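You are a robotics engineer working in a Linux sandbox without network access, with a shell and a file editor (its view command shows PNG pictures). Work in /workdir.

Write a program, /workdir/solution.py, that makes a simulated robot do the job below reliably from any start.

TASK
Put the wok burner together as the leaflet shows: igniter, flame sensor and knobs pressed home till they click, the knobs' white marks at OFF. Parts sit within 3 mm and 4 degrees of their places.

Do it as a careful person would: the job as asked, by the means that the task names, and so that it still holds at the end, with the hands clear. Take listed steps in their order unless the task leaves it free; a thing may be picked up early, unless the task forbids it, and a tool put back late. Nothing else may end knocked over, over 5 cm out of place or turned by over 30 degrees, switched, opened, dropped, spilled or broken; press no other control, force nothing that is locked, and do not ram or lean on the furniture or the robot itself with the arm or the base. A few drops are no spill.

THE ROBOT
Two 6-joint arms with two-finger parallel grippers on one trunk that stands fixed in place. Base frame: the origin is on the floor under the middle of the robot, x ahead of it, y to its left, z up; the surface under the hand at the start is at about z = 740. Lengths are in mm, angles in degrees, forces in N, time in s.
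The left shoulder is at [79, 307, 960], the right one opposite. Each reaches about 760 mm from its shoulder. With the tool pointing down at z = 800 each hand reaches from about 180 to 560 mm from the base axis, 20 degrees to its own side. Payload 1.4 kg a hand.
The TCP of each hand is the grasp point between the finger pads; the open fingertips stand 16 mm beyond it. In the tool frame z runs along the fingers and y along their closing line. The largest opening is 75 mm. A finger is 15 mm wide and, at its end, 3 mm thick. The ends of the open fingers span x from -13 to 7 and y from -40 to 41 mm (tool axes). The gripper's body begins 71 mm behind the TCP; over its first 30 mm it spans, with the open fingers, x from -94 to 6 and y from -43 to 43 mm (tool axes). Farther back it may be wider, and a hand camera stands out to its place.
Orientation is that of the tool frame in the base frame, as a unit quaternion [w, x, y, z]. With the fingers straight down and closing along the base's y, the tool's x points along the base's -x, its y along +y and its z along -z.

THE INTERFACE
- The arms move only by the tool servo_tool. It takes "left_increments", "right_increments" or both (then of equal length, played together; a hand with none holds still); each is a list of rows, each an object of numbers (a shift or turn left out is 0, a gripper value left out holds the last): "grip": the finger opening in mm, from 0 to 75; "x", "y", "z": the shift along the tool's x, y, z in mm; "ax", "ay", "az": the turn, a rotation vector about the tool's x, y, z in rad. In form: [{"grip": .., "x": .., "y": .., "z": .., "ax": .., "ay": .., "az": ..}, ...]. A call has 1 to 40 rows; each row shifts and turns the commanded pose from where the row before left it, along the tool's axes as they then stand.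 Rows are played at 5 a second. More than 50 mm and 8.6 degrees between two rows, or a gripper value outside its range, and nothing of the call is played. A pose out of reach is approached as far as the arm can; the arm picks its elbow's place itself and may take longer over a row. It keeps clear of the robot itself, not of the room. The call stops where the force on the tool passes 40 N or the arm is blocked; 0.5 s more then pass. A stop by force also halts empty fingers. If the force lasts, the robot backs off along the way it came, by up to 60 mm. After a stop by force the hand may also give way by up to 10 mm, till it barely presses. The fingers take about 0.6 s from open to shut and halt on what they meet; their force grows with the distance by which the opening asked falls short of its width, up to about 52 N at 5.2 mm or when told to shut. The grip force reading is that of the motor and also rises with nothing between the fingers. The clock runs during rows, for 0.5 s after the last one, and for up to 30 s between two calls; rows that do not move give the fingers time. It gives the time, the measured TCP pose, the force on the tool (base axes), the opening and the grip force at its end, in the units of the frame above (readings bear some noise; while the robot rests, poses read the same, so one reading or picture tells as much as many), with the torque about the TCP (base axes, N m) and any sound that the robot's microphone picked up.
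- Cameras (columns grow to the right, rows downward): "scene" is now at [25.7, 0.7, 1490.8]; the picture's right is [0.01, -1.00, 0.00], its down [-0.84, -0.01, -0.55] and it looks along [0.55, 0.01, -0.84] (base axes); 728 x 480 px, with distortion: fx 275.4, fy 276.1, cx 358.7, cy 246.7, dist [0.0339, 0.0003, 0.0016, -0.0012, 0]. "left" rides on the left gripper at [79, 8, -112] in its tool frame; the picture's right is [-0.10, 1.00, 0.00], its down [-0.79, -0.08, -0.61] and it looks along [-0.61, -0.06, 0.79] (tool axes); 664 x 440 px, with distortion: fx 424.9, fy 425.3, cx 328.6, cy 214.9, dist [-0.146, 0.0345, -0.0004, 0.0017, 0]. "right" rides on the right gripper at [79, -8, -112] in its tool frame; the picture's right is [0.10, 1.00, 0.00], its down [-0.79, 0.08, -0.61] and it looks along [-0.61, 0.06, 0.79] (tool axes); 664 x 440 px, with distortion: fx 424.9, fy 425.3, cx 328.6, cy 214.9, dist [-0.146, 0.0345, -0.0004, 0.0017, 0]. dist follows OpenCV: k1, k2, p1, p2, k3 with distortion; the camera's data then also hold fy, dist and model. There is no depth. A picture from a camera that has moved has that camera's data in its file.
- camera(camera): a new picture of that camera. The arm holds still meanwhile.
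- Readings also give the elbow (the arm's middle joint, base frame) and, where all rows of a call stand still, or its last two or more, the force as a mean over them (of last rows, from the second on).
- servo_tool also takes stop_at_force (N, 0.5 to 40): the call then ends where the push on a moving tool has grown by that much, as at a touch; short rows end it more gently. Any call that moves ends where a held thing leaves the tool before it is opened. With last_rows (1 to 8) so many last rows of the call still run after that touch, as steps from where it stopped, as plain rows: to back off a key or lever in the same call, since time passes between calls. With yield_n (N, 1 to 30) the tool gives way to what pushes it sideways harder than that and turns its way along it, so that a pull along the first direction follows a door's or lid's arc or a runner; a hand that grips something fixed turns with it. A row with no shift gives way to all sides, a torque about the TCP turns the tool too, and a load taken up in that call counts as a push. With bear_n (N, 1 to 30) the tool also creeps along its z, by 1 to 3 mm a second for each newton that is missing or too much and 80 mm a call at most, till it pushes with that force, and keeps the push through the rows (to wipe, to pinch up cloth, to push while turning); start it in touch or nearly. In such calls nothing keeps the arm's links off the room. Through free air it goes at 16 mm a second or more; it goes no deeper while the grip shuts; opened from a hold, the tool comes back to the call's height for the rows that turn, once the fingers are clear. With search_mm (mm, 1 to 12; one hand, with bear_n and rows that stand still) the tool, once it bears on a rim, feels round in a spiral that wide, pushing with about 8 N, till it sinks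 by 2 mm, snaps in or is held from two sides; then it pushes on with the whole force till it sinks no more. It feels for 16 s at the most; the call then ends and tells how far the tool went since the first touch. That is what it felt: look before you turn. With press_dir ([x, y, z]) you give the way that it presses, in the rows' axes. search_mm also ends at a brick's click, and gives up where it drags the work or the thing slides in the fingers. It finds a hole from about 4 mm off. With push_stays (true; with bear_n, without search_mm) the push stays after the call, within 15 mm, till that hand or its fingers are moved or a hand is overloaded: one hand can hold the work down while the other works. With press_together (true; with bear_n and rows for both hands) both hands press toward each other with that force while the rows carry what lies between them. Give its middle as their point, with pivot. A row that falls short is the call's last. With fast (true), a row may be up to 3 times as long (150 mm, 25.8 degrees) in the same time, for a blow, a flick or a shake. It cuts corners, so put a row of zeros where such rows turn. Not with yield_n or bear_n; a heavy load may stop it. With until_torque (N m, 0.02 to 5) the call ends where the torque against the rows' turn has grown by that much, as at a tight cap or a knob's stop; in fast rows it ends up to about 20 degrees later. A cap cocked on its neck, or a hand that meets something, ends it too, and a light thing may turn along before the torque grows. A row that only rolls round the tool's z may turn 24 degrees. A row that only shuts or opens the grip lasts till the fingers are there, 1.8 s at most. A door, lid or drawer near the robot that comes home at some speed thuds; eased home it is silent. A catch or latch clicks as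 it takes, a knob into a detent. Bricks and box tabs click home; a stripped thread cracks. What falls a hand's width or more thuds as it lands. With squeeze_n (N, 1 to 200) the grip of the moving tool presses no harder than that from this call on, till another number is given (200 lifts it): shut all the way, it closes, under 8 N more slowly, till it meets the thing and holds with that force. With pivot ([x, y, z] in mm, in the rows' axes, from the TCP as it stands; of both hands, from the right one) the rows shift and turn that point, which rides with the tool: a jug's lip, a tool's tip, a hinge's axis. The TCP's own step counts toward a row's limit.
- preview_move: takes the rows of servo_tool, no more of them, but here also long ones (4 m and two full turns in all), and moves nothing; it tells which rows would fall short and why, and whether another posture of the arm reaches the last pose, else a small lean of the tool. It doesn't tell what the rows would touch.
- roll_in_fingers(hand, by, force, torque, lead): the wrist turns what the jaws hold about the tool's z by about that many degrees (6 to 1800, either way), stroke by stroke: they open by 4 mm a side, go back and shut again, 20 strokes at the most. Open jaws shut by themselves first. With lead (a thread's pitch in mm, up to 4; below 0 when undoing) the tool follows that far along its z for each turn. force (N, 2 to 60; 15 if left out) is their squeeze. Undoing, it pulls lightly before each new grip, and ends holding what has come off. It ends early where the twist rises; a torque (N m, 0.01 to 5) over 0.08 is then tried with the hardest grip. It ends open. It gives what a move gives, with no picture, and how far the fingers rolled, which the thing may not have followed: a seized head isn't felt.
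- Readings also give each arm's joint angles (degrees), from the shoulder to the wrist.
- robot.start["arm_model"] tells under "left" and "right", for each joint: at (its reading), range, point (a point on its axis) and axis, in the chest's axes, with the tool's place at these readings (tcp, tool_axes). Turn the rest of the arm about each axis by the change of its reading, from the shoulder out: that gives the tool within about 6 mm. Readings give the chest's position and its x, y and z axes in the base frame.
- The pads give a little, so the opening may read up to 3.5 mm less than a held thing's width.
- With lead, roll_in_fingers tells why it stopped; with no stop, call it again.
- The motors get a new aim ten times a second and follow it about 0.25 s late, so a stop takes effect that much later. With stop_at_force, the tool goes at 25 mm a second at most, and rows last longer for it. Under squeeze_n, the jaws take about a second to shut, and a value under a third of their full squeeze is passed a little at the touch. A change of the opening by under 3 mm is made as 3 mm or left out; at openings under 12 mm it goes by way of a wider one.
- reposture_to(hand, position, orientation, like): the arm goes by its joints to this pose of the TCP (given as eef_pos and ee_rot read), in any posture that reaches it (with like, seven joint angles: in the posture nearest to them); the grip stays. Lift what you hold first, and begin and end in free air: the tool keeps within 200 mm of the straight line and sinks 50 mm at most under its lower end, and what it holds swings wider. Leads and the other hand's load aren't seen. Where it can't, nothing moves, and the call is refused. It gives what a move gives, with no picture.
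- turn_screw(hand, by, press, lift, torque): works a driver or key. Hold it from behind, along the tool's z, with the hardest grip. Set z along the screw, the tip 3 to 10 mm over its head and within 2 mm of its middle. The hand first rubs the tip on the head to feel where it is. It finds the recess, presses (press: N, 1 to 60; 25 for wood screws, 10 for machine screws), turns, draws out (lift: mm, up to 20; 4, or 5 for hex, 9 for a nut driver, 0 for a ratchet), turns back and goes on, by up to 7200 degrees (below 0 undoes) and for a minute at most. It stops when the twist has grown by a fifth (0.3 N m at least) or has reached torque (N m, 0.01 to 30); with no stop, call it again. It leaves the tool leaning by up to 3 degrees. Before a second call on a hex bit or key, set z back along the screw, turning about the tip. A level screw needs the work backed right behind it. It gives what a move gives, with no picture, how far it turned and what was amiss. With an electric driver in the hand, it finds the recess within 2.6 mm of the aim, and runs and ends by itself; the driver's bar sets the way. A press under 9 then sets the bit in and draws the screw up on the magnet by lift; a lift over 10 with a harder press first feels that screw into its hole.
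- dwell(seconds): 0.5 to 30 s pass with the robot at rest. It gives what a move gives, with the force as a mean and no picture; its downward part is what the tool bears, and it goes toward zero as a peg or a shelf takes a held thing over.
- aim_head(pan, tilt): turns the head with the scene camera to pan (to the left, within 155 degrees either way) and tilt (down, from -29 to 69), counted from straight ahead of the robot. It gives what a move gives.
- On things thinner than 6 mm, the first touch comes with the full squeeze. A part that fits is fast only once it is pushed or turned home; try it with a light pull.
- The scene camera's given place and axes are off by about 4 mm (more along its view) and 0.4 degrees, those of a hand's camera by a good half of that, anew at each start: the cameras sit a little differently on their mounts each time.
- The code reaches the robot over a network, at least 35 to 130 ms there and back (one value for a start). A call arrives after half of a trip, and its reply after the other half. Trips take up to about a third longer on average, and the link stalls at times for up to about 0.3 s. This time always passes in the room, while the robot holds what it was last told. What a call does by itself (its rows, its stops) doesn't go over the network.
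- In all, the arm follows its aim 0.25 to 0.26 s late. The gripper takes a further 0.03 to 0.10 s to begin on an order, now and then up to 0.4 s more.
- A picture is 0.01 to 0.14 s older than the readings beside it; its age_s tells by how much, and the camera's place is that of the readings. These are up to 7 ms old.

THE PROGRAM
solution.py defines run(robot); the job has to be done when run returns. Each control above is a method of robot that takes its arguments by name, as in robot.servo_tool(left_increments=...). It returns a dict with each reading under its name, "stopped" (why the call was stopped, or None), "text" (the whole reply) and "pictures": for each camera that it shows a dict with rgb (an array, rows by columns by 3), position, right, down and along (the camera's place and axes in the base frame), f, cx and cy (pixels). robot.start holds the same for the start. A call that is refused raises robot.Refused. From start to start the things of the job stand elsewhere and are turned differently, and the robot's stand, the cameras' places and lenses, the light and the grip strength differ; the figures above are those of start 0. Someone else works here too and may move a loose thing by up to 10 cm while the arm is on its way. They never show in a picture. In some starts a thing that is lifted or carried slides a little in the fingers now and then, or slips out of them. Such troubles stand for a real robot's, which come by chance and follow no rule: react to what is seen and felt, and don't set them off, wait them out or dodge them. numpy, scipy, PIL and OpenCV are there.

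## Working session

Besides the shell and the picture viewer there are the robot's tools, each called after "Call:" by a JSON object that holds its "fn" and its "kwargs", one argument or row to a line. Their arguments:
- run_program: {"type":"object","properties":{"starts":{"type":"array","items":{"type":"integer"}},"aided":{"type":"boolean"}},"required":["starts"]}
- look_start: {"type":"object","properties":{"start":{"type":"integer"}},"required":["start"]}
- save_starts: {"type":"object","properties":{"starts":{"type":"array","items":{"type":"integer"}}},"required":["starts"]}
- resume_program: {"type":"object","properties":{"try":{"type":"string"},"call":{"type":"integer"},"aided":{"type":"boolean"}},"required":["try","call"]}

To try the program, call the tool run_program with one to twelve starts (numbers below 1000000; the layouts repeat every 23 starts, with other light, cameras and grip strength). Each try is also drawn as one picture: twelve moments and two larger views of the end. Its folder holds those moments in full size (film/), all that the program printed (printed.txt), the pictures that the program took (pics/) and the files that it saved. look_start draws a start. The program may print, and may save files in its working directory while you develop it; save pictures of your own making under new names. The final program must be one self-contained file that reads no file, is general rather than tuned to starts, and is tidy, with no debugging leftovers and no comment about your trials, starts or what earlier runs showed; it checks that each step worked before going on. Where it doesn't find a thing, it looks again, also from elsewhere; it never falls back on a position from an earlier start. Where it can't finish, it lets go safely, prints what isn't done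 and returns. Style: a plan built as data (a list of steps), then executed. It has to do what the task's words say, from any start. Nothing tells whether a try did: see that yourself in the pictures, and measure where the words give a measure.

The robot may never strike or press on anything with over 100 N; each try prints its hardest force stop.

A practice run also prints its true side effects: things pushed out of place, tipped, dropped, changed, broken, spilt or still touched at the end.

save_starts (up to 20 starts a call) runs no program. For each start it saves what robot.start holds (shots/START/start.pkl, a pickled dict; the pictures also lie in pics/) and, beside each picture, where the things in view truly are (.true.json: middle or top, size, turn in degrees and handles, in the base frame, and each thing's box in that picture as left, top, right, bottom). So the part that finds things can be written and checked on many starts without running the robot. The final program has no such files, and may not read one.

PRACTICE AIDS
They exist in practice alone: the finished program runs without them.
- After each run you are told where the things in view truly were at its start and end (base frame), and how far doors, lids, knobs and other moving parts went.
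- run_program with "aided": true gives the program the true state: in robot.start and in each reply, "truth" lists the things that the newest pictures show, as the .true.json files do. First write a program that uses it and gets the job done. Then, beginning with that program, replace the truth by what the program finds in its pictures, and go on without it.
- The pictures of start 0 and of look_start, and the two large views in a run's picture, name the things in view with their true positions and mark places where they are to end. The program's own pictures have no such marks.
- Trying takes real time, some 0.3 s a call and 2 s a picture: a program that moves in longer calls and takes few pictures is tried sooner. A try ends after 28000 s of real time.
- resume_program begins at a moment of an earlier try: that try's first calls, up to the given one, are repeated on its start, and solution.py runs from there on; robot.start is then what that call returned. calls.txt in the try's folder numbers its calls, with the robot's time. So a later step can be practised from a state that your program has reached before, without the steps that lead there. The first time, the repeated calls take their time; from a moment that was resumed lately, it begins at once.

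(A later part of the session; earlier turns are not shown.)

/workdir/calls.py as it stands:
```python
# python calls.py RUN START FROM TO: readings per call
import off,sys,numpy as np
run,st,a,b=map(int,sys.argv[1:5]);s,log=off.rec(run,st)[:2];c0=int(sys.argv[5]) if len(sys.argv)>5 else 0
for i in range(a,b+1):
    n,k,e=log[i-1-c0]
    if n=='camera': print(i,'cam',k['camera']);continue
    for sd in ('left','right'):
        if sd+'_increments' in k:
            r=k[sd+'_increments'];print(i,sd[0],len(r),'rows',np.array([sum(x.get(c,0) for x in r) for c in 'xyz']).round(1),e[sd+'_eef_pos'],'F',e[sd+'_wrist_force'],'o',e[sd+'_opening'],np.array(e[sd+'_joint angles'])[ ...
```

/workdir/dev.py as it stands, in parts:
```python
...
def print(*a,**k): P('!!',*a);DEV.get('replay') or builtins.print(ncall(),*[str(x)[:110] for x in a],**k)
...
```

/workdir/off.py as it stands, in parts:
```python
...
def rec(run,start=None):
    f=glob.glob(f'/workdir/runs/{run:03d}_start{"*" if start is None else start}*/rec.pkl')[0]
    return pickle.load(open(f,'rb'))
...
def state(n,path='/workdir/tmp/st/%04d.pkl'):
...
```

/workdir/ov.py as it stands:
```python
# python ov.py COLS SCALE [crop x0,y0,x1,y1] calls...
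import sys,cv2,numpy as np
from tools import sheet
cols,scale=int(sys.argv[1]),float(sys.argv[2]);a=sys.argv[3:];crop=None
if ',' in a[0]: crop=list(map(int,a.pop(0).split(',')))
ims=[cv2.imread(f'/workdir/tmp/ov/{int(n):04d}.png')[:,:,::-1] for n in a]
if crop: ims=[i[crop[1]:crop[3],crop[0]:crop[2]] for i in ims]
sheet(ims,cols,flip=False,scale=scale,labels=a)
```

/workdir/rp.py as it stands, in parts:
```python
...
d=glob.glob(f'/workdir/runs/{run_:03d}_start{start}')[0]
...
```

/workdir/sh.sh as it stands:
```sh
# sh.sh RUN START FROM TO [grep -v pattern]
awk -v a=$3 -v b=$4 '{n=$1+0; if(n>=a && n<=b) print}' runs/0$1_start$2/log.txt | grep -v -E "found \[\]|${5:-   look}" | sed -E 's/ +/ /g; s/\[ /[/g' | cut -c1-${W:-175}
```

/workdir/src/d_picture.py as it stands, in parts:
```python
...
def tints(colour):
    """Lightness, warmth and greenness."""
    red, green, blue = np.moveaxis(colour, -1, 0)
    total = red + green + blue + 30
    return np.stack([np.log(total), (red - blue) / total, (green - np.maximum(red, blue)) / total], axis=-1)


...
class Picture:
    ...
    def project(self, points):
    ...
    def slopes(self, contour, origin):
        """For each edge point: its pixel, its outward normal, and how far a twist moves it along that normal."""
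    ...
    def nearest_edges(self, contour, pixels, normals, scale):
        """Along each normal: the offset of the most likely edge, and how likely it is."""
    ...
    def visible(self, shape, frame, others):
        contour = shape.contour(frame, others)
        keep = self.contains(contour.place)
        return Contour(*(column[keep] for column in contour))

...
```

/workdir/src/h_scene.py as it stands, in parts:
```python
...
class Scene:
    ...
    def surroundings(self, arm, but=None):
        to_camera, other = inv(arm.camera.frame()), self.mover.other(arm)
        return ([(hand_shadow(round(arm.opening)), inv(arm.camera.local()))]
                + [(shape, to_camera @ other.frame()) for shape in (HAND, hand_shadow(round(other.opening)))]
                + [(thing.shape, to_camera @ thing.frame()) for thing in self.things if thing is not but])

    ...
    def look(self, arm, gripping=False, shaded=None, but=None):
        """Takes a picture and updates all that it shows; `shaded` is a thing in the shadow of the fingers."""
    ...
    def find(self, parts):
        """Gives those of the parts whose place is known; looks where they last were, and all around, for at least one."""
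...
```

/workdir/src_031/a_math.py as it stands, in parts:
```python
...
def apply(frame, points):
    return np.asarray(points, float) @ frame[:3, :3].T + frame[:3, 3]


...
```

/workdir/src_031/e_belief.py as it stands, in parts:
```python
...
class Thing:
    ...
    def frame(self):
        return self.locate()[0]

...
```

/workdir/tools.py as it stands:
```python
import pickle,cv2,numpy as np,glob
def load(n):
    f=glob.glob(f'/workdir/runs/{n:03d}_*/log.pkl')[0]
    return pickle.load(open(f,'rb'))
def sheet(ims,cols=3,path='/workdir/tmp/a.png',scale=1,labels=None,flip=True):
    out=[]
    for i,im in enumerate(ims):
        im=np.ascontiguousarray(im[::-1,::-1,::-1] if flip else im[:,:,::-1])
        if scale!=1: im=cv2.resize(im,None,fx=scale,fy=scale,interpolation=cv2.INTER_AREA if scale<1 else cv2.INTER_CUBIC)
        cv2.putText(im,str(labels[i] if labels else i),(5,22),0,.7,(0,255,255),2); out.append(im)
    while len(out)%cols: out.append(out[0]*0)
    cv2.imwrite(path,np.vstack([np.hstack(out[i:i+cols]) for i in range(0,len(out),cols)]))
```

View /workdir/tmp/a.png

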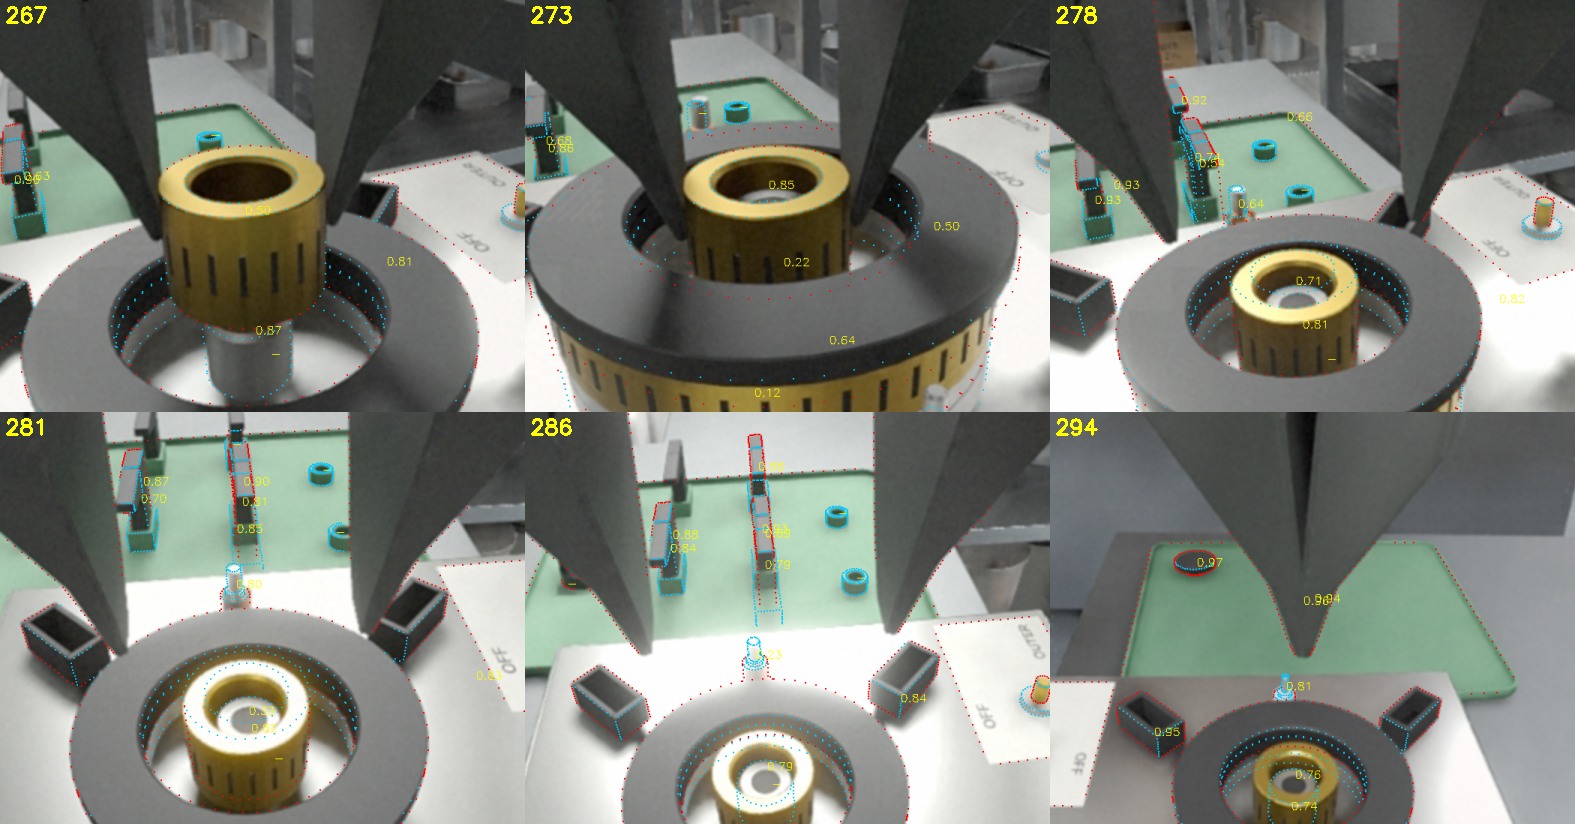

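```bash
cd /workdir && W=170 bash sh.sh 32 106 380 600 '   look|steer|sink|held|load' | head -50
```

```text
383 691 released [1.8 0.1 -0.3] tilt 0.4 yaw 0.5 TRUE [538 101 843] y42 t0
383 691 TAKE panrt [551. -319. 744.] right w 12 lean 15 stop [108. 30. 70.] cost 17
412 744 put -> None [0.2 0.2 0.4] tilt 0.1 yaw -0.0
417 749 released [-0.5 0. -1. ] tilt 1.8 yaw -0.7 TRUE [453 -51 843] y-32 t0
417 749 TAKE panrt [475. -44. 810.] left w 12 lean 35 last [74. 104. 70.] cost 7
452 806 put -> None [0. -0.1 0.1] tilt 0.2 yaw -0.7
457 812 released [0.1 0. -0.5] tilt 1.4 yaw -0.6 TRUE [532 -15 843] y-48 t0
457 812 TAKE panrt [471. -202. 744.] right w 12 lean 15 stop [74. -44. 70.] cost 15
486 865 put -> None [-0.5 0.3 -0.2] tilt 1.0 yaw -0.3
491 870 released [-0.1 -1. -1.8] tilt 3.3 yaw -0.4 TRUE [415 -10 843] y-138 t0
491 870 TAKE panrt [401. -9. 809.] right w 12 lean 15 stop [74. -44. 70.] cost 14
503 885 put -> None [-0.2 -1.3 -0.5] tilt 1.7 yaw 0.5
508 890 released [-0.3 -1.2 -1.7] tilt 3.5 yaw 0.1 TRUE [415 -10 843] y-138 t0
508 890 TAKE panrt [401. -9. 809.] right w 12 lean 15 stop [74. -44. 70.] cost 14
518 902 put -> None [-0.2 -1.3 -0.5] tilt 2.1 yaw 0.2
523 908 released [-0.1 -1.2 -1.5] tilt 3.5 yaw 0.1 TRUE [415 -10 843] y-138 t0
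523 908 TAKE panrt [401. -9. 809.] right w 12 lean 15 stop [74. -44. 70.] cost 14
533 920 put -> None [-0.1 -1. -0.4] tilt 1.6 yaw -0.3
538 926 released [-0.2 -1.5 -1.4] tilt 3.6 yaw -0.2 TRUE [415 -10 843] y-138 t0
538 926 TAKE panrt [400. -9. 809.] right w 12 lean 15 stop [74. -44. 70.] cost 15
548 938 put -> None [-0. -1.4 -0.3] tilt 2.0 yaw -0.5
553 944 released [-0.4 -1.5 -1.4] tilt 3.3 yaw -0.2 TRUE [415 -10 843] y-138 t0
553 944 TAKE panrt [401. -9. 809.] right w 12 lean 15 stop [74. -44. 70.] cost 14
562 956 put -> None [-0.1 -1.6 -0.4] tilt 2.5 yaw 0.9
567 961 released [-0.2 -1.4 -1.8] tilt 4.1 yaw 0.5 TRUE [415 -10 843] y-138 t0
567 961 !! Trying to fit the pan support: it does not come to sit in its place.
569 968 TAKE panrt [400. -9. 809.] right w 12 lean 15 stop [74. -44. 70.] cost 15
579 984 put -> None [-0. -1.2 -0.5] tilt 2.1 yaw -0.5
584 990 released [-0.3 -1.5 -1.7] tilt 3.7 yaw -0.1 TRUE [415 -10 843] y-138 t0
584 990 TAKE panrt [400. -9. 809.] right w 12 lean 15 stop [74. -44. 70.] cost 14
596 1004 put -> None [-0.2 -1.4 -0.5] tilt 2.2 yaw 0.6
```

```bash
cd /workdir && W=190 bash sh.sh 32 103 1 162 'drag' | head -70
```

```text
 5 9 look l f0.96 
 5 9 found [('tray', [439.0, 419.0, 740.0], 0.9)]
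 8 18 look r f0.57 
 8 18 found [('tray', [425.0, -194.0, 740.0], 0.98)]
 10 24 look r f0.96 tray0.72 tray0.84
 10 24 found [('base', [585.0, 101.0, 740.0], 0.86)]
 12 33 look r f0.95 tray0.86
 12 33 found [('igner', [315.0, -153.0, 744.0], 0.94), ('flaor', [319.0, -254.0, 744.0], 0.91), ('panrt', [393.0, -296.0, 744.0], 0.97)]
 14 46 look r f0.57 tray0.94 base0.87 panrt0.83
 14 46 found [('panrt', [457.0, -174.0, 744.0], 0.97), ('panrt', [381.0, -177.0, 744.0], 0.97), ('panrt', [462.0, -295.0, 744.0], 0.93)]
 16 58 look r f0.57 tray0.94 base0.89 panrt0.95 igner0.94 panrt0.97 panrt0.94 panrt0.96
 19 72 look l f0.82 tray0.82 base0.92
 19 72 found [('outwn', [396.0, 338.0, 744.0], 0.98), ('innap', [357.0, 474.0, 744.0], 0.97)]
 21 82 look l f0.64 tray0.95 base0.59 outwn0.90
 21 82 found [('burdy', [565.0, 336.0, 744.0], 0.92), ('outng', [484.0, 459.0, 744.0], 0.95)]
 23 91 look l f0.90 tray0.95 base0.82 outwn0.92 innap0.97 outng0.99 burdy0.85
 24 102 SLIDE [607.4 65.3 739.8] tilt 0.1 yaw -97.2 to [392.4 78.1 740. ] tilt 0.0 yaw -90.0
 27 109 look l f0.92 tray0.72 base0.88 panrt0.84 panrt0.63
 30 115 steer err [-0.2 -0.1 2.9 -0.1 -0.2 -0.1] lag [0.6 1.2 1.4]
 31 115 look l f0.95 base0.87 panrt0.80 panrt0.15
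 33 118 steer err [0.1 -0.2 -0.8 0.2 0.2 -0.2] lag [1.1 -0.5 -2.9]
 37 125 look r f0.86 tray0.57 base0.87 outng0.89
 39 129 steer err [-1.5 -0.8 -0.3 -0.1 -0.1 0.3] lag [-0.5 1.1 -1.9]
 40 129 look r f0.91 base0.88
 46 135 steer err [0.7 -0.3 1.1 0.1 -0.1 -0.1] lag [0.9 1.4 1.2]
 71 187 look l f0.95 base0.84 panrt0.88 panrt0.93
 72 187 look r f0.91 base0.93
 79 199 look l f0.85 
 84 204 look r f0.87 tray0.67 base0.88 innap0.91 outng0.83
 84 204 slid [392.7 76.5 740.4] tilt 0.2 yaw -89.7
 84 204 TAKE igner [321. -174. 744.] left w 12 lean 20 last [-72. 30. 70.] cost 9
 89 216 look l f0.89 tray0.83 igner0.48 flaor0.84 panrt0.97 panrt0.94 panrt0.94
 94 222 look l f0.90 tray0.87 panrt0.79 flaor0.90 panrt0.97 panrt0.94 panrt0.94
 94 222 !! Trying to fit the igniter: it is not where it was.
 99 236 look r f0.95 tray0.93 base0.84 panrt0.92 flaor0.87 panrt0.83 panrt0.94
101 243 look r f0.93 tray0.92 base0.88 panrt0.85 flaor0.82 panrt0.93 panrt0.84
101 243 found [('igner', [320.0, -175.0, 744.0], 0.83)]
103 250 look r f0.87 tray0.90 base0.91 panrt0.85 flaor0.81 panrt0.75 panrt0.92 panrt0.87
103 250 found [('igner', [320.0, -175.0, 744.0], 0.95)]
103 250 TAKE igner [320. -175. 744.] left w 12 lean 20 last [-72. 30. 70.] cost 9
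108 269 look l f0.78 tray0.89 flaor0.82 panrt0.79 panrt0.86 panrt0.56 igner0.43
113 274 look l f0.81 tray0.87 panrt0.85 flaor0.87 panrt0.88 panrt0.97 panrt0.86
113 274 !! Trying to fit the igniter: it is not where it was.
118 288 look r f0.93 tray0.88 base0.85 panrt0.93 flaor0.87 panrt0.83 panrt0.94
120 295 look r f0.94 tray0.92 base0.91 panrt0.86 flaor0.84 panrt0.94 panrt0.81
120 295 found [('igner', [319.0, -175.0, 744.0], 0.84)]
122 302 look r f0.87 tray0.92 base0.92 panrt0.85 flaor0.86 panrt0.76 panrt0.90 panrt0.86
122 302 found [('igner', [319.0, -175.0, 744.0], 0.93)]
122 302 TAKE igner [319. -175. 744.] left w 12 lean 20 last [-72. 30. 70.] cost 10
131 325 look l f0.86 tray0.85 panrt0.93 flaor0.91 panrt0.97 panrt0.97 panrt0.88
131 325 !! Trying to fit the igniter: a move was cut short.
134 335 TAKE igner [319. -174. 744.] left w 12 lean 20 last [-72. 30. 70.] cost 10
141 350 look l f0.86 tray0.84 base0.64 panrt0.93 flaor0.93 panrt0.97 panrt0.97 panrt0.90
141 350 !! Trying to fit the igniter: a move was cut short.
143 360 TAKE igner [319. -174. 744.] left w 12 lean 20 last [-72. 30. 70.] cost 10
150 374 look l f0.86 tray0.84 panrt0.94 flaor0.93 panrt0.97 panrt0.97 panrt0.89
150 374 !! Trying to fit the igniter: a move was cut short.
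153 384 TAKE igner [319. -173. 744.] left w 12 lean 20 last [-72. 30. 70.] cost 10
160 399 look l f0.86 tray0.85 panrt0.93 flaor0.93 panrt0.96 panrt0.97 panrt0.90
160 399 !! Trying to fit the igniter: a move was cut short.
```

```bash
cd /workdir && python calls.py 32 103 85 92 | cut -c1-420; python calls.py 32 103 123 128 | cut -c1-520; python rp.py 32 103 88 132 >/dev/null; python ov.py 3 0.75 330,250,1030,800 89 108 131
```

```text
85 r 18 rows [  37.5 -185.  -200.8] [309.7, -248.0, 1008.8] F [0.0, 0.0, -0.1] o 34.6 [  5. -26. 122.  51.  73. -28.]  
86 r 1 rows [0 0 0] [309.2, -248.5, 1008.6] F [-0.6, -0.2, 0.5] o 0.0 [  5. -26. 122.  51.  72. -29.]  
87 l 1 rows [0 0 0] [421.0, 201.9, 1004.5] F [0.8, -1.5, -0.5] o 27.8 [ 16. -22. 153. -30.  85. -28.]  
88 l 24 rows [-149.8 -254.2  255.9] [401.8, -113.2, 874.5] F [-0.3, -0.3, -0.1] o 27.8 [ 55.  52.  56.  49. 101. -16.]  
89 cam left
90 l 1 rows [0. 0. 0.] [401.8, -113.2, 874.5] F [-0.3, 0.4, 1.1] o 27.8 [ 55.  52.  56.  49. 101. -16.]  
91 l 1 rows [0 0 0] [401.8, -113.2, 874.5] F [-0.5, 0.3, 0.3] o 27.8 [ 55.  52.  56.  49. 101. -16.]  
92 l 6 rows [  0.   0. -20.] [395.9, -107.3, 884.6] F [0.8, -2.0, -0.4] o 27.8 [ 55.  50.  57.  50. 101. -16.]  
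123 r 14 rows [   7.1  -71.7 -120.2] [311.3, -246.7, 1011.6] F [1.3, 0.0, 0.8] o 0.0 [  5. -25. 121.  51.  72. -28.]  
124 l 1 rows [0 0 0] [259.7, 491.8, 989.7] F [-0.4, -0.3, 0.0] o 28.1 [-53.   4.  99.  79.  61. -79.]  
125 l 40 rows [-368.7 -478.3  200.7] [328.4, -116.2, 923.4] F [2.8, -1.6, 0.6] o 28.1 [58. 50. 45. 70. 97. 19.]  
126 l 7 rows [26.4 -3.8 89.7] [328.4, -116.2, 923.2] F [1.0, -1.4, 1.2] o 28.1 [58. 50. 45. 70. 97. 19.]  
127 l 1 rows [0. 0. 0.] [328.4, -116.2, 923.2] F [1.5, -0.2, 0.6] o 28.1 [58. 50. 45. 70. 97. 19.]  
128 l 1 rows [0 0 0] [328.4, -116.2, 923.1] F [2.1, -1.1, 1.1] o 28.1 [58. 50. 45. 70. 97. 19.]  
```

View /workdir/tmp/a.png

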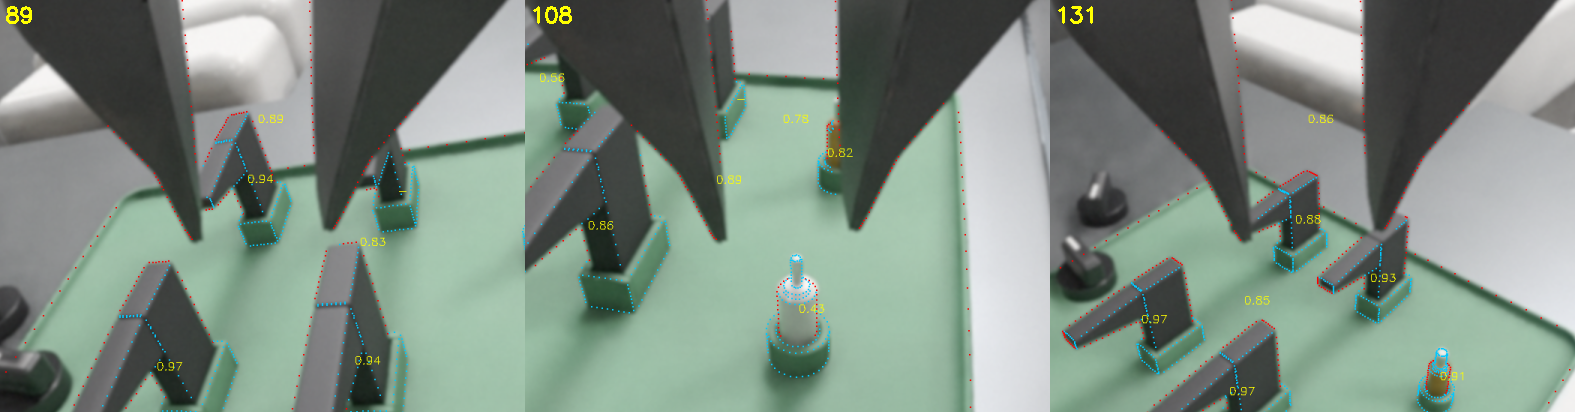

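```bash
cd /workdir && cat > t24.py <<'E'
from off import *
run_,start=int(sys.argv[1]),int(sys.argv[2])
s,log=rec(run_,start)[:2]
for n in map(int,sys.argv[3:]):
    t=log[n-1][2]['text'];i=t.find('time_s');print(n,t[:i if i>0 else 600][:700])
E
python t24.py 32 103 88 126; grep -l "cut short" runs/02[5-9]*/log.txt runs/03*/log.txt | while read f; do echo $f $(grep "cut short" $f | awk '{print $1}'); done
```

```text
88 time_s: 216.5
left_eef_pos: [401.8, -113.2, 874.5]
left_ee_rot: [0.223, 0.551, 0.804, 0.017]
left_wrist_force: [-0.3, -0.3, -0.1]
left_wrist_torque: [0.01, -0.02, 0.03]
left_opening: 27.8
left_grasp_force: 0.1
left_joint angles: [55.0, 51.6, 0.0, 56.1, 48.6, 100.6, -16.0]
left_elbow: [190.0, 114.0, 1124.0]
right_eef_pos: [309.3, -248.5, 1008.8]
right_ee_rot: [0.302, -0.315, 0.896, 0.086]
right_wrist_force: [0.2, 1.1, 0.6]
right_wrist_torque: [0.02, -0.03, 0.01]
right_opening: 0.0
right_grasp_force: 40.0
right_joint angles: [5.0, -25.5, 0.0, 121.8, 51.0, 72.5, -28.6]
right_elbow: [-33.3, -308.0
126 time_s: 319.6
left_eef_pos: [328.4, -116.2, 923.2]
left_ee_rot: [0.142, 0.321, 0.936, -0.032]
left_wrist_force: [1.0, -1.4, 1.2]
left_wrist_torque: [-0.02, 0.0, -0.01]
left_opening: 28.1
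left_grasp_force: 0.2
left_joint angles: [58.0, 50.4, 0.0, 44.6, 70.0, 97.3, 19.2]
left_elbow: [178.1, 110.0, 1128.0]
left hand out of reach, approached as far as the arm can: row 2 (row 2: the arm would meet the other arm; short by 9.0 mm and 0.0 degrees)
right_eef_pos: [311.0, -246.9, 1011.3]
right_ee_rot: [0.3, -0.315, 0.896, 0.088]
right_wrist_force: [0.1, -0.6, 0.9]
right_wrist_torque: [0.0, -0.11, 0.0]
r
runs/032_start101/log.txt 574
runs/032_start103/log.txt 131 141 150 160
runs/032_start108/log.txt 527
```

```bash
cd /workdir && python calls.py 32 103 69 88 | cut -c1-260; cat > t24.py <<'E'
from off import *
run_,start=int(sys.argv[1]),int(sys.argv[2])
s,log=rec(run_,start)[:2]
for n,(name,k,e) in enumerate(log,1):
    for l in e.get('text','').split('\n'):
        if 'out of reach' in l or 'stopped' in l or 'fell short' in l: print(start,n,l[:230])
E
for s in 101 102 103 104 105 106 107 108 109 110; do python t24.py 32 $s; done; python - <<'E'
import pickle,numpy as np
s=pickle.load(open('/workdir/runs/032_start103/rec.pkl','rb'))[0]
print(s['arm_model']['left']['range'])
E
```

```text
69 l 8 rows [ 5.3 -3.1 -0.3] [330.8, 182.6, 814.5] F [10.9, 2.2, 0.7] o 18.7 [ 17.   1. 154. -12.  74. -16.]  
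69 r 8 rows [ 1.6  0.2 -0.2] [326.8, 36.2, 845.5] F [13.8, 2.0, -0.4] o 18.7 [ 51.  17. 133. -21.  89.   2.]  
70 l 10 rows [-118.3   79.4    5.7] [333.3, 182.6, 817.8] F [-13.0, -0.9, -0.9] o 18.7 [ 17.   0. 153. -11.  75. -15.]  
70 r 10 rows [-63.8 -39.    9.6] [329.9, 32.5, 846.3] F [-1.6, -3.9, 0.2] o 18.7 [ 51.  16. 134. -21.  90.   1.]  
71 cam left
72 cam right
73 l 1 rows [0 0 0] [387.9, 180.7, 853.0] F [0.0, -1.2, -3.1] o 34.6 [ 17.   0. 150. -20.  78. -19.]  
74 r 1 rows [0 0 0] [330.0, 33.9, 847.2] F [-1.5, -0.9, 0.5] o 34.6 [ 51.  16. 134. -21.  90.   1.]  
75 l 10 rows [-59.3  35.9   5. ] [440.8, 181.4, 915.8] F [-0.8, 0.0, -0.4] o 34.6 [ 17.  -2. 147. -28.  82. -23.]  
76 l 1 rows [0 0 0] [440.8, 181.5, 915.9] F [-0.3, 0.1, 0.3] o 34.6 [ 17.  -2. 147. -28.  82. -23.]  
77 l 21 rows [-66.2  41.7 -15.5] [456.2, 187.9, 993.2] F [0.0, -1.0, -1.1] o 34.6 [ 17. -10. 148. -35.  86. -28.]  
78 l 5 rows [  0.   0. -40.] [421.1, 201.2, 1005.7] F [1.6, -1.4, -0.6] o 34.6 [ 16. -22. 153. -30.  85. -28.]  
79 cam left
80 r 1 rows [-1.5 -3.7 -0.7] [331.3, 34.1, 847.9] F [-0.2, -0.7, 0.0] o 34.6 [ 51.  16. 134. -22.  90.   1.]  
81 r 1 rows [0 0 0] [331.2, 34.1, 847.8] F [-1.0, -0.3, 1.1] o 34.6 [ 51.  16. 134. -22.  90.   1.]  
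82 r 6 rows [ -1.1  -1.  -19.9] [323.2, 23.5, 857.5] F [1.6, 3.1, -1.8] o 34.6 [ 50.  12. 136. -20.  90.   1.]  
83 r 5 rows [  0.   0. -40.] [303.4, -1.9, 882.2] F [-0.2, 0.9, 0.0] o 34.6 [ 50.   2. 141. -14.  90.   1.]  
84 cam right
85 r 18 rows [  37.5 -185.  -200.8] [309.7, -248.0, 1008.8] F [0.0, 0.0, -0.1] o 34.6 [  5. -26. 122.  51.  73. -28.]  
86 r 1 rows [0 0 0] [309.2, -248.5, 1008.6] F [-0.6, -0.2, 0.5] o 0.0 [  5. -26. 122.  51.  72. -29.]  
87 l 1 rows [0 0 0] [421.0, 201.9, 1004.5] F [0.8, -1.5, -0.5] o 27.8 [ 16. -22. 153. -30.  85. -28.]  
88 l 24 rows [-149.8 -254.2  255.9] [401.8, -113.2, 874.5] F [-0.3, -0.3, -0.1] o 27.8 [ 55.  52.  56.  49. 101. -16.]  
101 558 right hand out of reach, approached as far as the arm can: row 14 (row 14: the arm can't take that pose from this posture; short by 9.0 mm and 1.0 degrees)
103 126 left hand out of reach, approached as far as the arm can: row 2 (row 2: the arm would meet the other arm; short by 9.0 mm and 0.0 degrees)
103 136 left hand out of reach, approached as far as the arm can: row 37 (row 37: the arm would meet the other arm; short by 3.0 mm and 0.0 degrees)
103 145 left hand out of reach, approached as far as the arm can: row 37 (row 37: the arm would meet the other arm; short by 3.0 mm and 0.0 degrees)
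103 155 left hand out of reach, approached as far as the arm can: row 37 (row 37: the arm would meet the other arm; short by 4.0 mm and 0.0 degrees)
106 152 stopped in row 7 (left hand): the held thing left the tool; the commanded pose is now the measured one
107 573 right hand out of reach, approached as far as the arm can: row 2 (row 2: the arm would meet the robot's body; short by 5.0 mm and 1.0 degrees)
108 447 stopped in row 4 (right hand): the held thing left the tool; the commanded pose is now the measured one
108 522 right hand out of reach, approached as far as the arm can: row 3 (row 3: the arm would meet the robot's body; short by 5.0 mm and 1.0 degrees)
108 530 right hand out of reach, approached as far as the arm can: row 17 (row 17: joint 4 at its end (1 is at the shoulder); short by 12.0 mm and 1.0 degrees)
[[-148.0, 173.0], [-88.0, 118.0], [0.0, 0.0], [2.0, 175.0], [-88.0, 88.0], [2.0, 178.0], [-118.0, 118.0]]
```

```bash
cd /workdir && python calls.py 32 103 48 69 | cut -c1-150; python - <<'E'
import pickle,numpy as np
s,log=pickle.load(open('/workdir/runs/032_start103/rec.pkl','rb'))[:2]
for n in range(48,89):
    t=log[n-1][2]['text'].split('\n')
    for l in t:
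        if not any(l.startswith(k) for k in ('time_s','left_','right_','chest','head')): print(n,l[:200])
E
```

```text
48 l 8 rows [ 56.4 -57.8 -12.8] [538.1, 181.7, 815.7] F [15.4, 0.1, 0.1] o 18.7 [  7.  38.  99.   9.  63. -28.]  
48 r 8 rows [ 34.   55.4 -15. ] [524.8, 40.9, 847.2] F [12.3, 2.7, 0.1] o 18.7 [34. 42. 91. -5. 82. -6.]  
49 l 8 rows [ 16.  -15.9  -4.3] [515.7, 182.3, 815.5] F [14.0, -0.3, -0.3] o 18.7 [  8.  34. 106.   7.  64. -28.]  
49 r 8 rows [13.6 13.6 -8.6] [504.7, 41.1, 846.5] F [10.3, -0.7, -0.5] o 18.7 [36. 40. 96. -6. 83. -5.]  
50 l 8 rows [ 16.4 -15.9  -4.9] [492.9, 182.3, 815.2] F [14.7, 2.0, 0.0] o 18.7 [  8.  30. 112.   4.  65. -26.]  
50 r 8 rows [14.3 12.7 -9.2] [483.5, 40.4, 846.8] F [10.9, 1.3, 0.4] o 18.7 [ 37.  36. 102.  -9.  83.  -5.]  
51 l 8 rows [ 16.8 -15.8  -5.3] [471.1, 182.0, 815.1] F [14.4, 0.9, 0.0] o 18.7 [  9.  26. 119.   0.  66. -25.]  
51 r 8 rows [14.1 13.1 -9.3] [462.6, 39.7, 847.1] F [12.7, 2.5, -2.3] o 18.7 [ 38.  33. 107. -11.  84.  -4.]  
52 l 8 rows [ 17.1 -15.4  -5.3] [447.5, 181.6, 814.6] F [12.9, 1.2, 0.3] o 18.7 [ 10.  22. 126.  -3.  67. -24.]  
52 r 8 rows [13.4 13.1 -8.9] [441.4, 38.2, 846.3] F [9.9, 1.1, -0.1] o 18.7 [ 40.  30. 112. -13.  84.  -4.]  
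53 l 8 rows [ 17.3 -14.9  -5.8] [423.6, 181.7, 814.0] F [12.6, 0.6, -0.3] o 18.7 [ 11.  18. 132.  -6.  68. -22.]  
53 r 8 rows [12.9 14.3 -9. ] [419.1, 37.5, 846.1] F [10.9, 1.7, 0.1] o 18.7 [ 42.  28. 116. -14.  85.  -3.]  
54 l 8 rows [ 17.4 -14.6  -6.2] [399.5, 182.0, 813.9] F [13.6, 0.8, -0.5] o 18.7 [ 12.  14. 138.  -8.  70. -21.]  
54 r 8 rows [12.5 14.8 -9. ] [396.8, 37.0, 846.0] F [8.6, 2.7, -0.1] o 18.7 [ 44.  25. 121. -16.  86.  -2.]  
55 l 8 rows [ 17.2 -14.2  -6.4] [376.6, 182.5, 814.1] F [13.1, 0.5, -0.5] o 18.7 [ 14.  10. 143.  -9.  72. -19.]  
55 r 8 rows [12.1 15.3 -8.9] [375.6, 37.1, 846.2] F [8.5, -0.1, -1.1] o 18.7 [ 46.  22. 125. -18.  87.  -2.]  
56 l 8 rows [ 16.7 -13.6  -6.2] [354.9, 182.8, 814.0] F [12.9, 0.6, -0.3] o 18.7 [ 15.   6. 149. -12.  73. -18.]  
56 r 8 rows [11.8 15.2 -8.4] [354.6, 36.6, 846.6] F [9.4, -0.2, -0.1] o 18.7 [ 48.  20. 129. -20.  88.  -1.]  
57 l 8 rows [ 16.5 -13.   -6.2] [333.7, 183.1, 814.1] F [14.9, 1.0, -4.1] o 18.7 [ 17.   1. 154. -13.  74. -16.]  
57 r 8 rows [11.2 15.2 -8. ] [334.3, 36.2, 846.3] F [7.9, 0.5, 1.1] o 18.7 [ 50.  17. 132. -20.  89.   1.]  
58 l 8 rows [ 7.4 -6.2 -2.6] [332.6, 183.0, 814.1] F [12.0, 2.4, 0.3] o 18.7 [ 17.   1. 154. -12.  74. -16.]  
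58 r 8 rows [ 5.3  6.4 -3.4] [332.0, 36.4, 846.7] F [13.0, 2.2, 0.4] o 18.7 [ 51.  17. 133. -22.  90.   1.]  
59 l 8 rows [ 6.3 -4.4 -0.4] [332.0, 182.9, 814.1] F [10.7, 3.7, 0.0] o 18.7 [ 17.   1. 154. -12.  74. -16.]  
59 r 8 rows [ 3.3  2.7 -0.5] [330.6, 36.1, 846.6] F [12.5, 2.9, -0.3] o 18.7 [ 51.  17. 133. -22.  90.   1.]  
60 l 8 rows [ 5.9 -4.  -0.4] [332.0, 182.9, 814.1] F [11.4, 1.8, 0.2] o 18.7 [ 17.   1. 154. -12.  74. -16.]  
60 r 8 rows [ 2.7  2.1 -0.4] [330.3, 36.5, 846.5] F [14.6, 3.3, 0.4] o 18.7 [ 51.  17. 133. -22.  90.   1.]  
61 l 8 rows [ 5.9 -4.  -0.4] [331.4, 182.6, 814.4] F [10.0, 2.1, -0.1] o 18.7 [ 17.   1. 154. -12.  74. -16.]  
61 r 8 rows [ 2.9  1.8 -0.4] [328.9, 36.4, 846.7] F [14.3, 3.1, -0.5] o 18.7 [ 51.  17. 134. -22.  90.   1.]  
62 l 8 rows [ 5.6 -3.8 -0.3] [331.2, 182.6, 814.4] F [9.7, 2.2, 0.1] o 18.7 [ 17.   1. 154. -12.  74. -16.]  
62 r 8 rows [ 2.4  1.2 -0.4] [328.2, 35.8, 845.8] F [13.2, 2.6, 0.3] o 18.7 [ 51.  17. 134. -22.  90.   1.]  
63 l 8 rows [ 5.5 -3.6 -0.3] [331.2, 182.6, 814.4] F [12.0, 2.6, -0.3] o 18.7 [ 17.   1. 154. -12.  74. -16.]  
63 r 8 rows [ 1.8  1.1 -0.3] [328.1, 36.0, 845.8] F [13.4, 1.5, -0.2] o 18.7 [ 51.  17. 134. -22.  90.   1.]  
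64 l 8 rows [ 5.5 -3.6 -0.3] [331.2, 182.6, 814.4] F [11.3, 2.2, -0.3] o 18.7 [ 17.   1. 154. -12.  74. -16.]  
64 r 8 rows [ 1.9  0.7 -0.3] [327.9, 36.0, 845.6] F [12.4, 0.8, -0.2] o 18.7 [ 51.  17. 134. -22.  90.   1.]  
65 l 8 rows [ 5.5 -3.6 -0.3] [331.0, 182.5, 814.4] F [10.1, 2.3, 0.6] o 18.7 [ 17.   1. 154. -12.  74. -16.]  
65 r 8 rows [ 1.9  0.8 -0.3] [327.3, 35.9, 845.6] F [13.5, 1.4, -0.3] o 18.7 [ 51.  17. 134. -21.  90.   1.]  
66 l 8 rows [ 5.4 -3.4 -0.3] [330.9, 182.5, 814.4] F [10.7, 1.9, -0.4] o 18.7 [ 17.   1. 154. -12.  74. -16.]  
66 r 8 rows [ 1.6  0.7 -0.2] [327.2, 36.0, 845.6] F [13.6, 1.9, 0.6] o 18.7 [ 51.  17. 134. -21.  89.   1.]  
67 l 8 rows [ 5.3 -3.4 -0.3] [330.9, 182.5, 814.5] F [11.1, 2.2, -0.5] o 18.7 [ 17.   1. 154. -12.  74. -16.]  
67 r 8 rows [ 1.6  0.5 -0.2] [327.2, 35.9, 845.6] F [13.7, 2.0, 0.6] o 18.7 [ 51.  17. 134. -21.  89.   1.]  
68 l 8 rows [ 5.3 -3.3 -0.3] [330.9, 182.6, 814.5] F [10.6, 2.5, 0.5] o 18.7 [ 17.   1. 154. -12.  74. -16.]  
68 r 8 rows [ 1.6  0.4 -0.2] [326.8, 36.2, 845.5] F [13.8, 1.2, 0.3] o 18.7 [ 51.  17. 133. -21.  89.   2.]  
69 l 8 rows [ 5.3 -3.1 -0.3] [330.8, 182.6, 814.5] F [10.9, 2.2, 0.7] o 18.7 [ 17.   1. 154. -12.  74. -16.]  
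69 r 8 rows [ 1.6  0.2 -0.2] [326.8, 36.2, 845.5] F [13.8, 2.0, -0.4] o 18.7 [ 51.  17. 133. -21.  89.   2.]  
48 left joints allow a turn about the tool's z of: [90.0, -150.0]
48 right joints allow a turn about the tool's z of: [120.0, -110.0]
49 left joints allow a turn about the tool's z of: [90.0, -150.0]
49 right joints allow a turn about the tool's z of: [120.0, -110.0]
50 left joints allow a turn about the tool's z of: [90.0, -150.0]
50 right joints allow a turn about the tool's z of: [120.0, -110.0]
51 left joints allow a turn about the tool's z of: [90.0, -150.0]
51 right joints allow a turn about the tool's z of: [120.0, -110.0]
52 left joints allow a turn about the tool's z of: [100.0, -150.0]
52 right joints allow a turn about the tool's z of: [120.0, -120.0]
53 left joints allow a turn about the tool's z of: [100.0, -150.0]
53 right joints allow a turn about the tool's z of: [120.0, -120.0]
54 left joints allow a turn about the tool's z of: [100.0, -140.0]
54 right joints allow a turn about the tool's z of: [120.0, -120.0]
55 left joints allow a turn about the tool's z of: [100.0, -140.0]
55 right joints allow a turn about the tool's z of: [120.0, -120.0]
56 left joints allow a turn about the tool's z of: [110.0, -140.0]
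56 right joints allow a turn about the tool's z of: [120.0, -120.0]
57 left joints allow a turn about the tool's z of: [90.0, 0.0]
57 right joints allow a turn about the tool's z of: [120.0, -120.0]
58 left joints allow a turn about the tool's z of: [90.0, 0.0]
58 right joints allow a turn about the tool's z of: [20.0, -120.0]
59 left joints allow a turn about the tool's z of: [90.0, 0.0]
59 right joints allow a turn about the tool's z of: [20.0, -80.0]
60 left joints allow a turn about the tool's z of: [90.0, 0.0]
60 right joints allow a turn about the tool's z of: [10.0, -80.0]
61 left joints allow a turn about the tool's z of: [90.0, 0.0]
61 right joints allow a turn about the tool's z of: [10.0, -80.0]
62 left joints allow a turn about the tool's z of: [90.0, 0.0]
62 right joints allow a turn about the tool's z of: [10.0, -80.0]
63 left joints allow a turn about the tool's z of: [90.0, 0.0]
63 right joints allow a turn about the tool's z of: [10.0, -80.0]
64 left joints allow a turn about the tool's z of: [90.0, 0.0]
64 right joints allow a turn about the tool's z of: [10.0, -80.0]
65 left joints allow a turn about the tool's z of: [90.0, 0.0]
65 right joints allow a turn about the tool's z of: [10.0, -80.0]
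66 left joints allow a turn about the tool's z of: [90.0, 0.0]
66 right joints allow a turn about the tool's z of: [10.0, -70.0]
67 left joints allow a turn about the tool's z of: [90.0, 0.0]
67 right joints allow a turn about the tool's z of: [10.0, -70.0]
68 left joints allow a turn about the tool's z of: [90.0, 0.0]
68 right joints allow a turn about the tool's z of: [10.0, -70.0]
69 left joints allow a turn about the tool's z of: [90.0, 0.0]
69 right joints allow a turn about the tool's z of: [10.0, -70.0]
70 left joints allow a turn about the tool's z of: [100.0, -140.0]
70 right joints allow a turn about the tool's z of: [120.0, -120.0]
71 taken
72 taken
73 left joints allow a turn about the tool's z of: [100.0, -140.0]
74 right joints allow a turn about the tool's z of: [120.0, -120.0]
75 left joints allow a turn about the tool's z of: [90.0, -140.0]
76 left joints allow a turn about the tool's z of: [90.0, -140.0]
77 left joints allow a turn about the tool's z of: [90.0, -140.0]
78 left joints allow a turn about the tool's z of: [90.0, -140.0]
79 taken
80 right joints allow a turn about the tool's z of: [120.0, -120.0]
81 right joints allow a turn about the tool's z of: [120.0, -120.0]
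82 right joints allow a turn about the tool's z of: [120.0, -120.0]
83 right joints allow a turn about the tool's z of: [120.0, -120.0]
84 taken
85 right joints allow a turn about the tool's z of: [160.0, -90.0]
86 right joints allow a turn about the tool's z of: [160.0, -90.0]
87 left joints allow a turn about the tool's z of: [90.0, -140.0]
88 left joints allow a turn about the tool's z of: [100.0, -140.0]
```

```bash
cd /workdir && for d in runs/027_* runs/031_* runs/032_*; do grep -B8 "not where it was" $d/log.txt | grep -E "look|!!" | awk -v d=${d:5} '/!!/{print d, $0; print "     " p2; print "     " p1} {p2=p1;p1=$0}' | grep -v "^ *$" | sed -E 's/ +/ /g' | cut -c1-150 | awk 'NR%3!=0'; done
```

```text
027_start70 537 898 !! Trying to fit the pan support: the fingers did not close on it squarely.
 537 898 look l f0.76 tray0.86 tray0.89 base0.70 igner0.85 panrt0.38 panrt0.90 innap0.11 outng0.43
 541 911 look l f0.82 tray0.44 tray0.81 base0.82 igner0.83 panrt0.15 panrt0.85 innap0.45 outng0.03 innwn0.25
 546 916 look l f0.75 tray0.93 base0.79 innap0.48 outwn0.57 burdy0.57 outng0.31 innwn0.33
027_start72 662 1038 !! Trying to fit the pan support: it is not where it was.
 657 1033 look r f0.41 tray0.93 tray0.70 base0.89 flaor0.53 panrt0.88 panrt0.95 panrt0.37 panrt0.93 outwn0.80 innap0.47 outng0.78 burdy0.82
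027_start75 569 1000 !! Trying to fit the knob: it is not where it was.
 564 995 look l f0.91 tray0.92 base0.85 flaor0.77 panrt0.96 panrt0.91 knoob0.43 outng0.83
027_start80 563 1014 !! Trying to fit the knob: it is not where it was.
 558 1009 look l f0.84 tray0.89 base0.06 flaor0.33 panrt0.65 panrt0.10 knoob0.36 outng0.00
027_start82 257 434 !! Trying to fit the inner cap: it is not where it was.
 252 429 look l f0.97 tray0.86 innap0.00
031_start100 79 177 !! Trying to fit the igniter: it is not where it was.
 74 171 look l f0.80 tray0.63 panrt0.83 igner0.46 panrt0.89 panrt0.86 knoob0.79 knoob0.78
031_start100 583 1040 !! Trying to fit the knob: it is not where it was.
 578 1035 look r f0.95 tray0.86 knoob0.91 knoob0.04
031_start86 80 205 !! Trying to fit the igniter: it is not where it was.
 75 200 look l f0.84 tray0.81 panrt0.77 igner0.44 panrt0.79 panrt0.81 knoob0.93
031_start90 271 491 !! Trying to fit the inner cap: it is not where it was.
 266 486 look l f0.96 tray0.66 innap0.00
032_start101 298 517 !! Trying to fit the inner cap: it is not where it was.
 293 512 look l f0.94 tray0.81 innap0.00
032_start102 286 473 !! Trying to fit the inner crown: it is not where it was.
 281 468 look l f0.85 tray0.87 base0.83 flaor0.80 panrt0.90 panrt0.70 panrt0.81 outng0.82 innwn0.33
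032_start103 94 222 !! Trying to fit the igniter: it is not where it was.
 89 216 look l f0.89 tray0.83 igner0.48 flaor0.84 panrt0.97 panrt0.94 panrt0.94
032_start103 113 274 !! Trying to fit the igniter: it is not where it was.
 108 269 look l f0.78 tray0.89 flaor0.82 panrt0.79 panrt0.86 panrt0.56 igner0.43
032_start105 78 177 !! Trying to fit the igniter: it is not where it was.
 73 172 look r f0.81 tray0.75 base0.82 igner0.26 panrt0.94 panrt0.87 panrt0.79 knoob0.67 panrt0.70
032_start109 90 226 !! Trying to fit the igniter: it is not where it was.
 85 221 look l f0.81 tray0.77 panrt0.70 igner0.38 panrt0.59 panrt0.85 innap0.45
032_start109 292 572 !! Trying to fit the inner cap: it is not where it was.
 287 567 look r f0.96 tray0.84 innap0.28 knoob0.79
032_start109 671 1242 !! Trying to fit the knob: it is not where it was.
 666 1236 look l f0.81 tray0.72 base0.91 flaor0.79 panrt0.96 knoob0.49 outng0.91 innap0.80
```

```bash
cd /workdir && mkdir -p tmp/keep && cp tmp/st/0108.pkl tmp/keep/ig_103.pkl && python rp.py 32 105 73 74 >/dev/null && cp tmp/st/0073.pkl tmp/keep/ig_105.pkl && python rp.py 32 109 85 86 > /dev/null && cp tmp/st/0085.pkl tmp/keep/ig_109.pkl; cat > t25.py <<'E'
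from off import *
ims=[]
for s in (103,105,109):
    sc,arm,gr=state(s,'/workdir/tmp/keep/ig_%d.pkl')
    pic=sc.look(arm);th=sc.parts[0]
    fit=th.fit(pic,arm.camera,sc.surroundings(arm,th))
    c=pic.visible(th.shape,fit.frame,sc.surroundings(arm,th));px,nr,sl=pic.slopes(c,fit.frame[:3,3])
    o,w=pic.nearest_edges(c,px,nr,1.3)
    print(s,th.score,fit.score,fit.count)
    im=cv2.resize(pic.rgb.astype(np.uint8),None,fx=8,fy=8,interpolation=cv2.INTER_CUBIC)
    for k in np.flatnonzero(c.is_outline):
        a,b=[pic.rgb[int(p[1]+.5),int(p[0]+.5)] for p in (px[k]-2*nr[k],px[k]+2*nr[k])]
        if k%4==0: print('  ',a.round(),b.round(),(tints(a)-tints(b)).round(3),tints(b)[2].round(3),'w %.2f o %.1f'%(w[k],o[k]))
        l=min(w[k]/.5,1);cv2.circle(im,tuple(((px[k]+.5)*8).astype(int)),3,(int(255*(1-l)),int(255*l),0),-1)
    p=(pic.project(apply(fit.frame,th.shape.middle))*8).astype(int);ims.append(im[p[1]-260:p[1]+260,p[0]-200:p[0]+200][::-1,::-1].copy())
sheet(ims,3,flip=False,scale=1)
E
python t25.py
```

```text
103 0.4304900545024578 0.42984005067246556 30
   [176. 178. 170.] [133. 170. 143.] [ 0.15  0.03 -0.05] 0.057 w 0.44 o 0.2
   [242. 241. 238.] [150. 180. 157.] [ 0.37  0.02 -0.05] 0.044 w 0.51 o 1.0
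   [203. 201. 197.] [150. 178. 156.] [ 0.21  0.02 -0.04] 0.043 w 0.56 o 0.7
   [ 97. 114.  97.] [ 79. 106.  85.] [ 0.12  0.02 -0.02] 0.069 w 0.21 o -0.3
   [117. 139. 119.] [111. 145. 120.] [-0.    0.02 -0.01] 0.062 w 0.00 o -3.5
   [132. 153. 134.] [130. 168. 141.] [-0.04  0.02 -0.01] 0.057 w 0.04 o -1.9
   [ 98. 122. 101.] [ 94. 125. 103.] [-0.    0.02 -0.  ] 0.062 w 0.00 o -2.5
   [114. 141. 118.] [130. 170. 141.] [-0.16  0.01 -0.  ] 0.06 w 0.05 o -1.0
105 0.25826007939556644 0.838120114287856 31
   [196. 201. 193.] [108. 149. 120.] [ 0.42  0.03 -0.06] 0.072 w 0.80 o 0.3
   [174. 179. 174.] [120. 151. 129.] [ 0.26  0.02 -0.04] 0.052 w 0.64 o 0.1
   [207. 216. 208.] [116. 155. 127.] [ 0.44  0.03 -0.05] 0.066 w 0.88 o -0.0
   [114. 128. 115.] [74. 93. 78.] [ 0.35  0.01 -0.02] 0.056 w 0.39 o 1.2
   [165. 180. 166.] [ 77. 113.  87.] [ 0.56  0.03 -0.06] 0.087 w 0.87 o -0.4
   [166. 185. 168.] [104. 149. 119.] [ 0.31  0.03 -0.04] 0.075 w 0.59 o -0.3
   [122. 138. 123.] [60. 82. 65.] [ 0.56  0.02 -0.04] 0.074 w 0.70 o 0.8
   [124. 142. 127.] [105. 145. 117.] [ 0.06  0.02 -0.04] 0.072 w 0.24 o 0.6
109 0.37575305462772557 0.42606158639903646 32
   [158. 162. 161.] [132. 159. 145.] [ 0.09  0.02 -0.03] 0.031 w 0.34 o 1.4
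   [206. 210. 212.] [137. 168. 150.] [ 0.31  0.02 -0.04] 0.037 w 0.38 o 1.5
   [171. 175. 175.] [163. 184. 173.] [ 0.    0.01 -0.02] 0.019 w 0.21 o 2.3
   [ 89. 102.  94.] [39. 60. 47.] [ 0.58  0.03 -0.05] 0.071 w 0.73 o -0.1
   [119. 142. 130.] [106. 145. 124.] [ 0.04  0.02 -0.02] 0.052 w 0.03 o -0.2
   [132. 152. 141.] [115. 157. 134.] [ 0.04  0.02 -0.03] 0.054 w 0.21 o 0.1
   [111. 134. 121.] [ 96. 135. 112.] [ 0.06  0.02 -0.03] 0.06 w 0.00 o -2.5
   [117. 142. 127.] [112. 154. 128.] [-0.02  0.02 -0.02] 0.06 w 0.09 o -1.2
```

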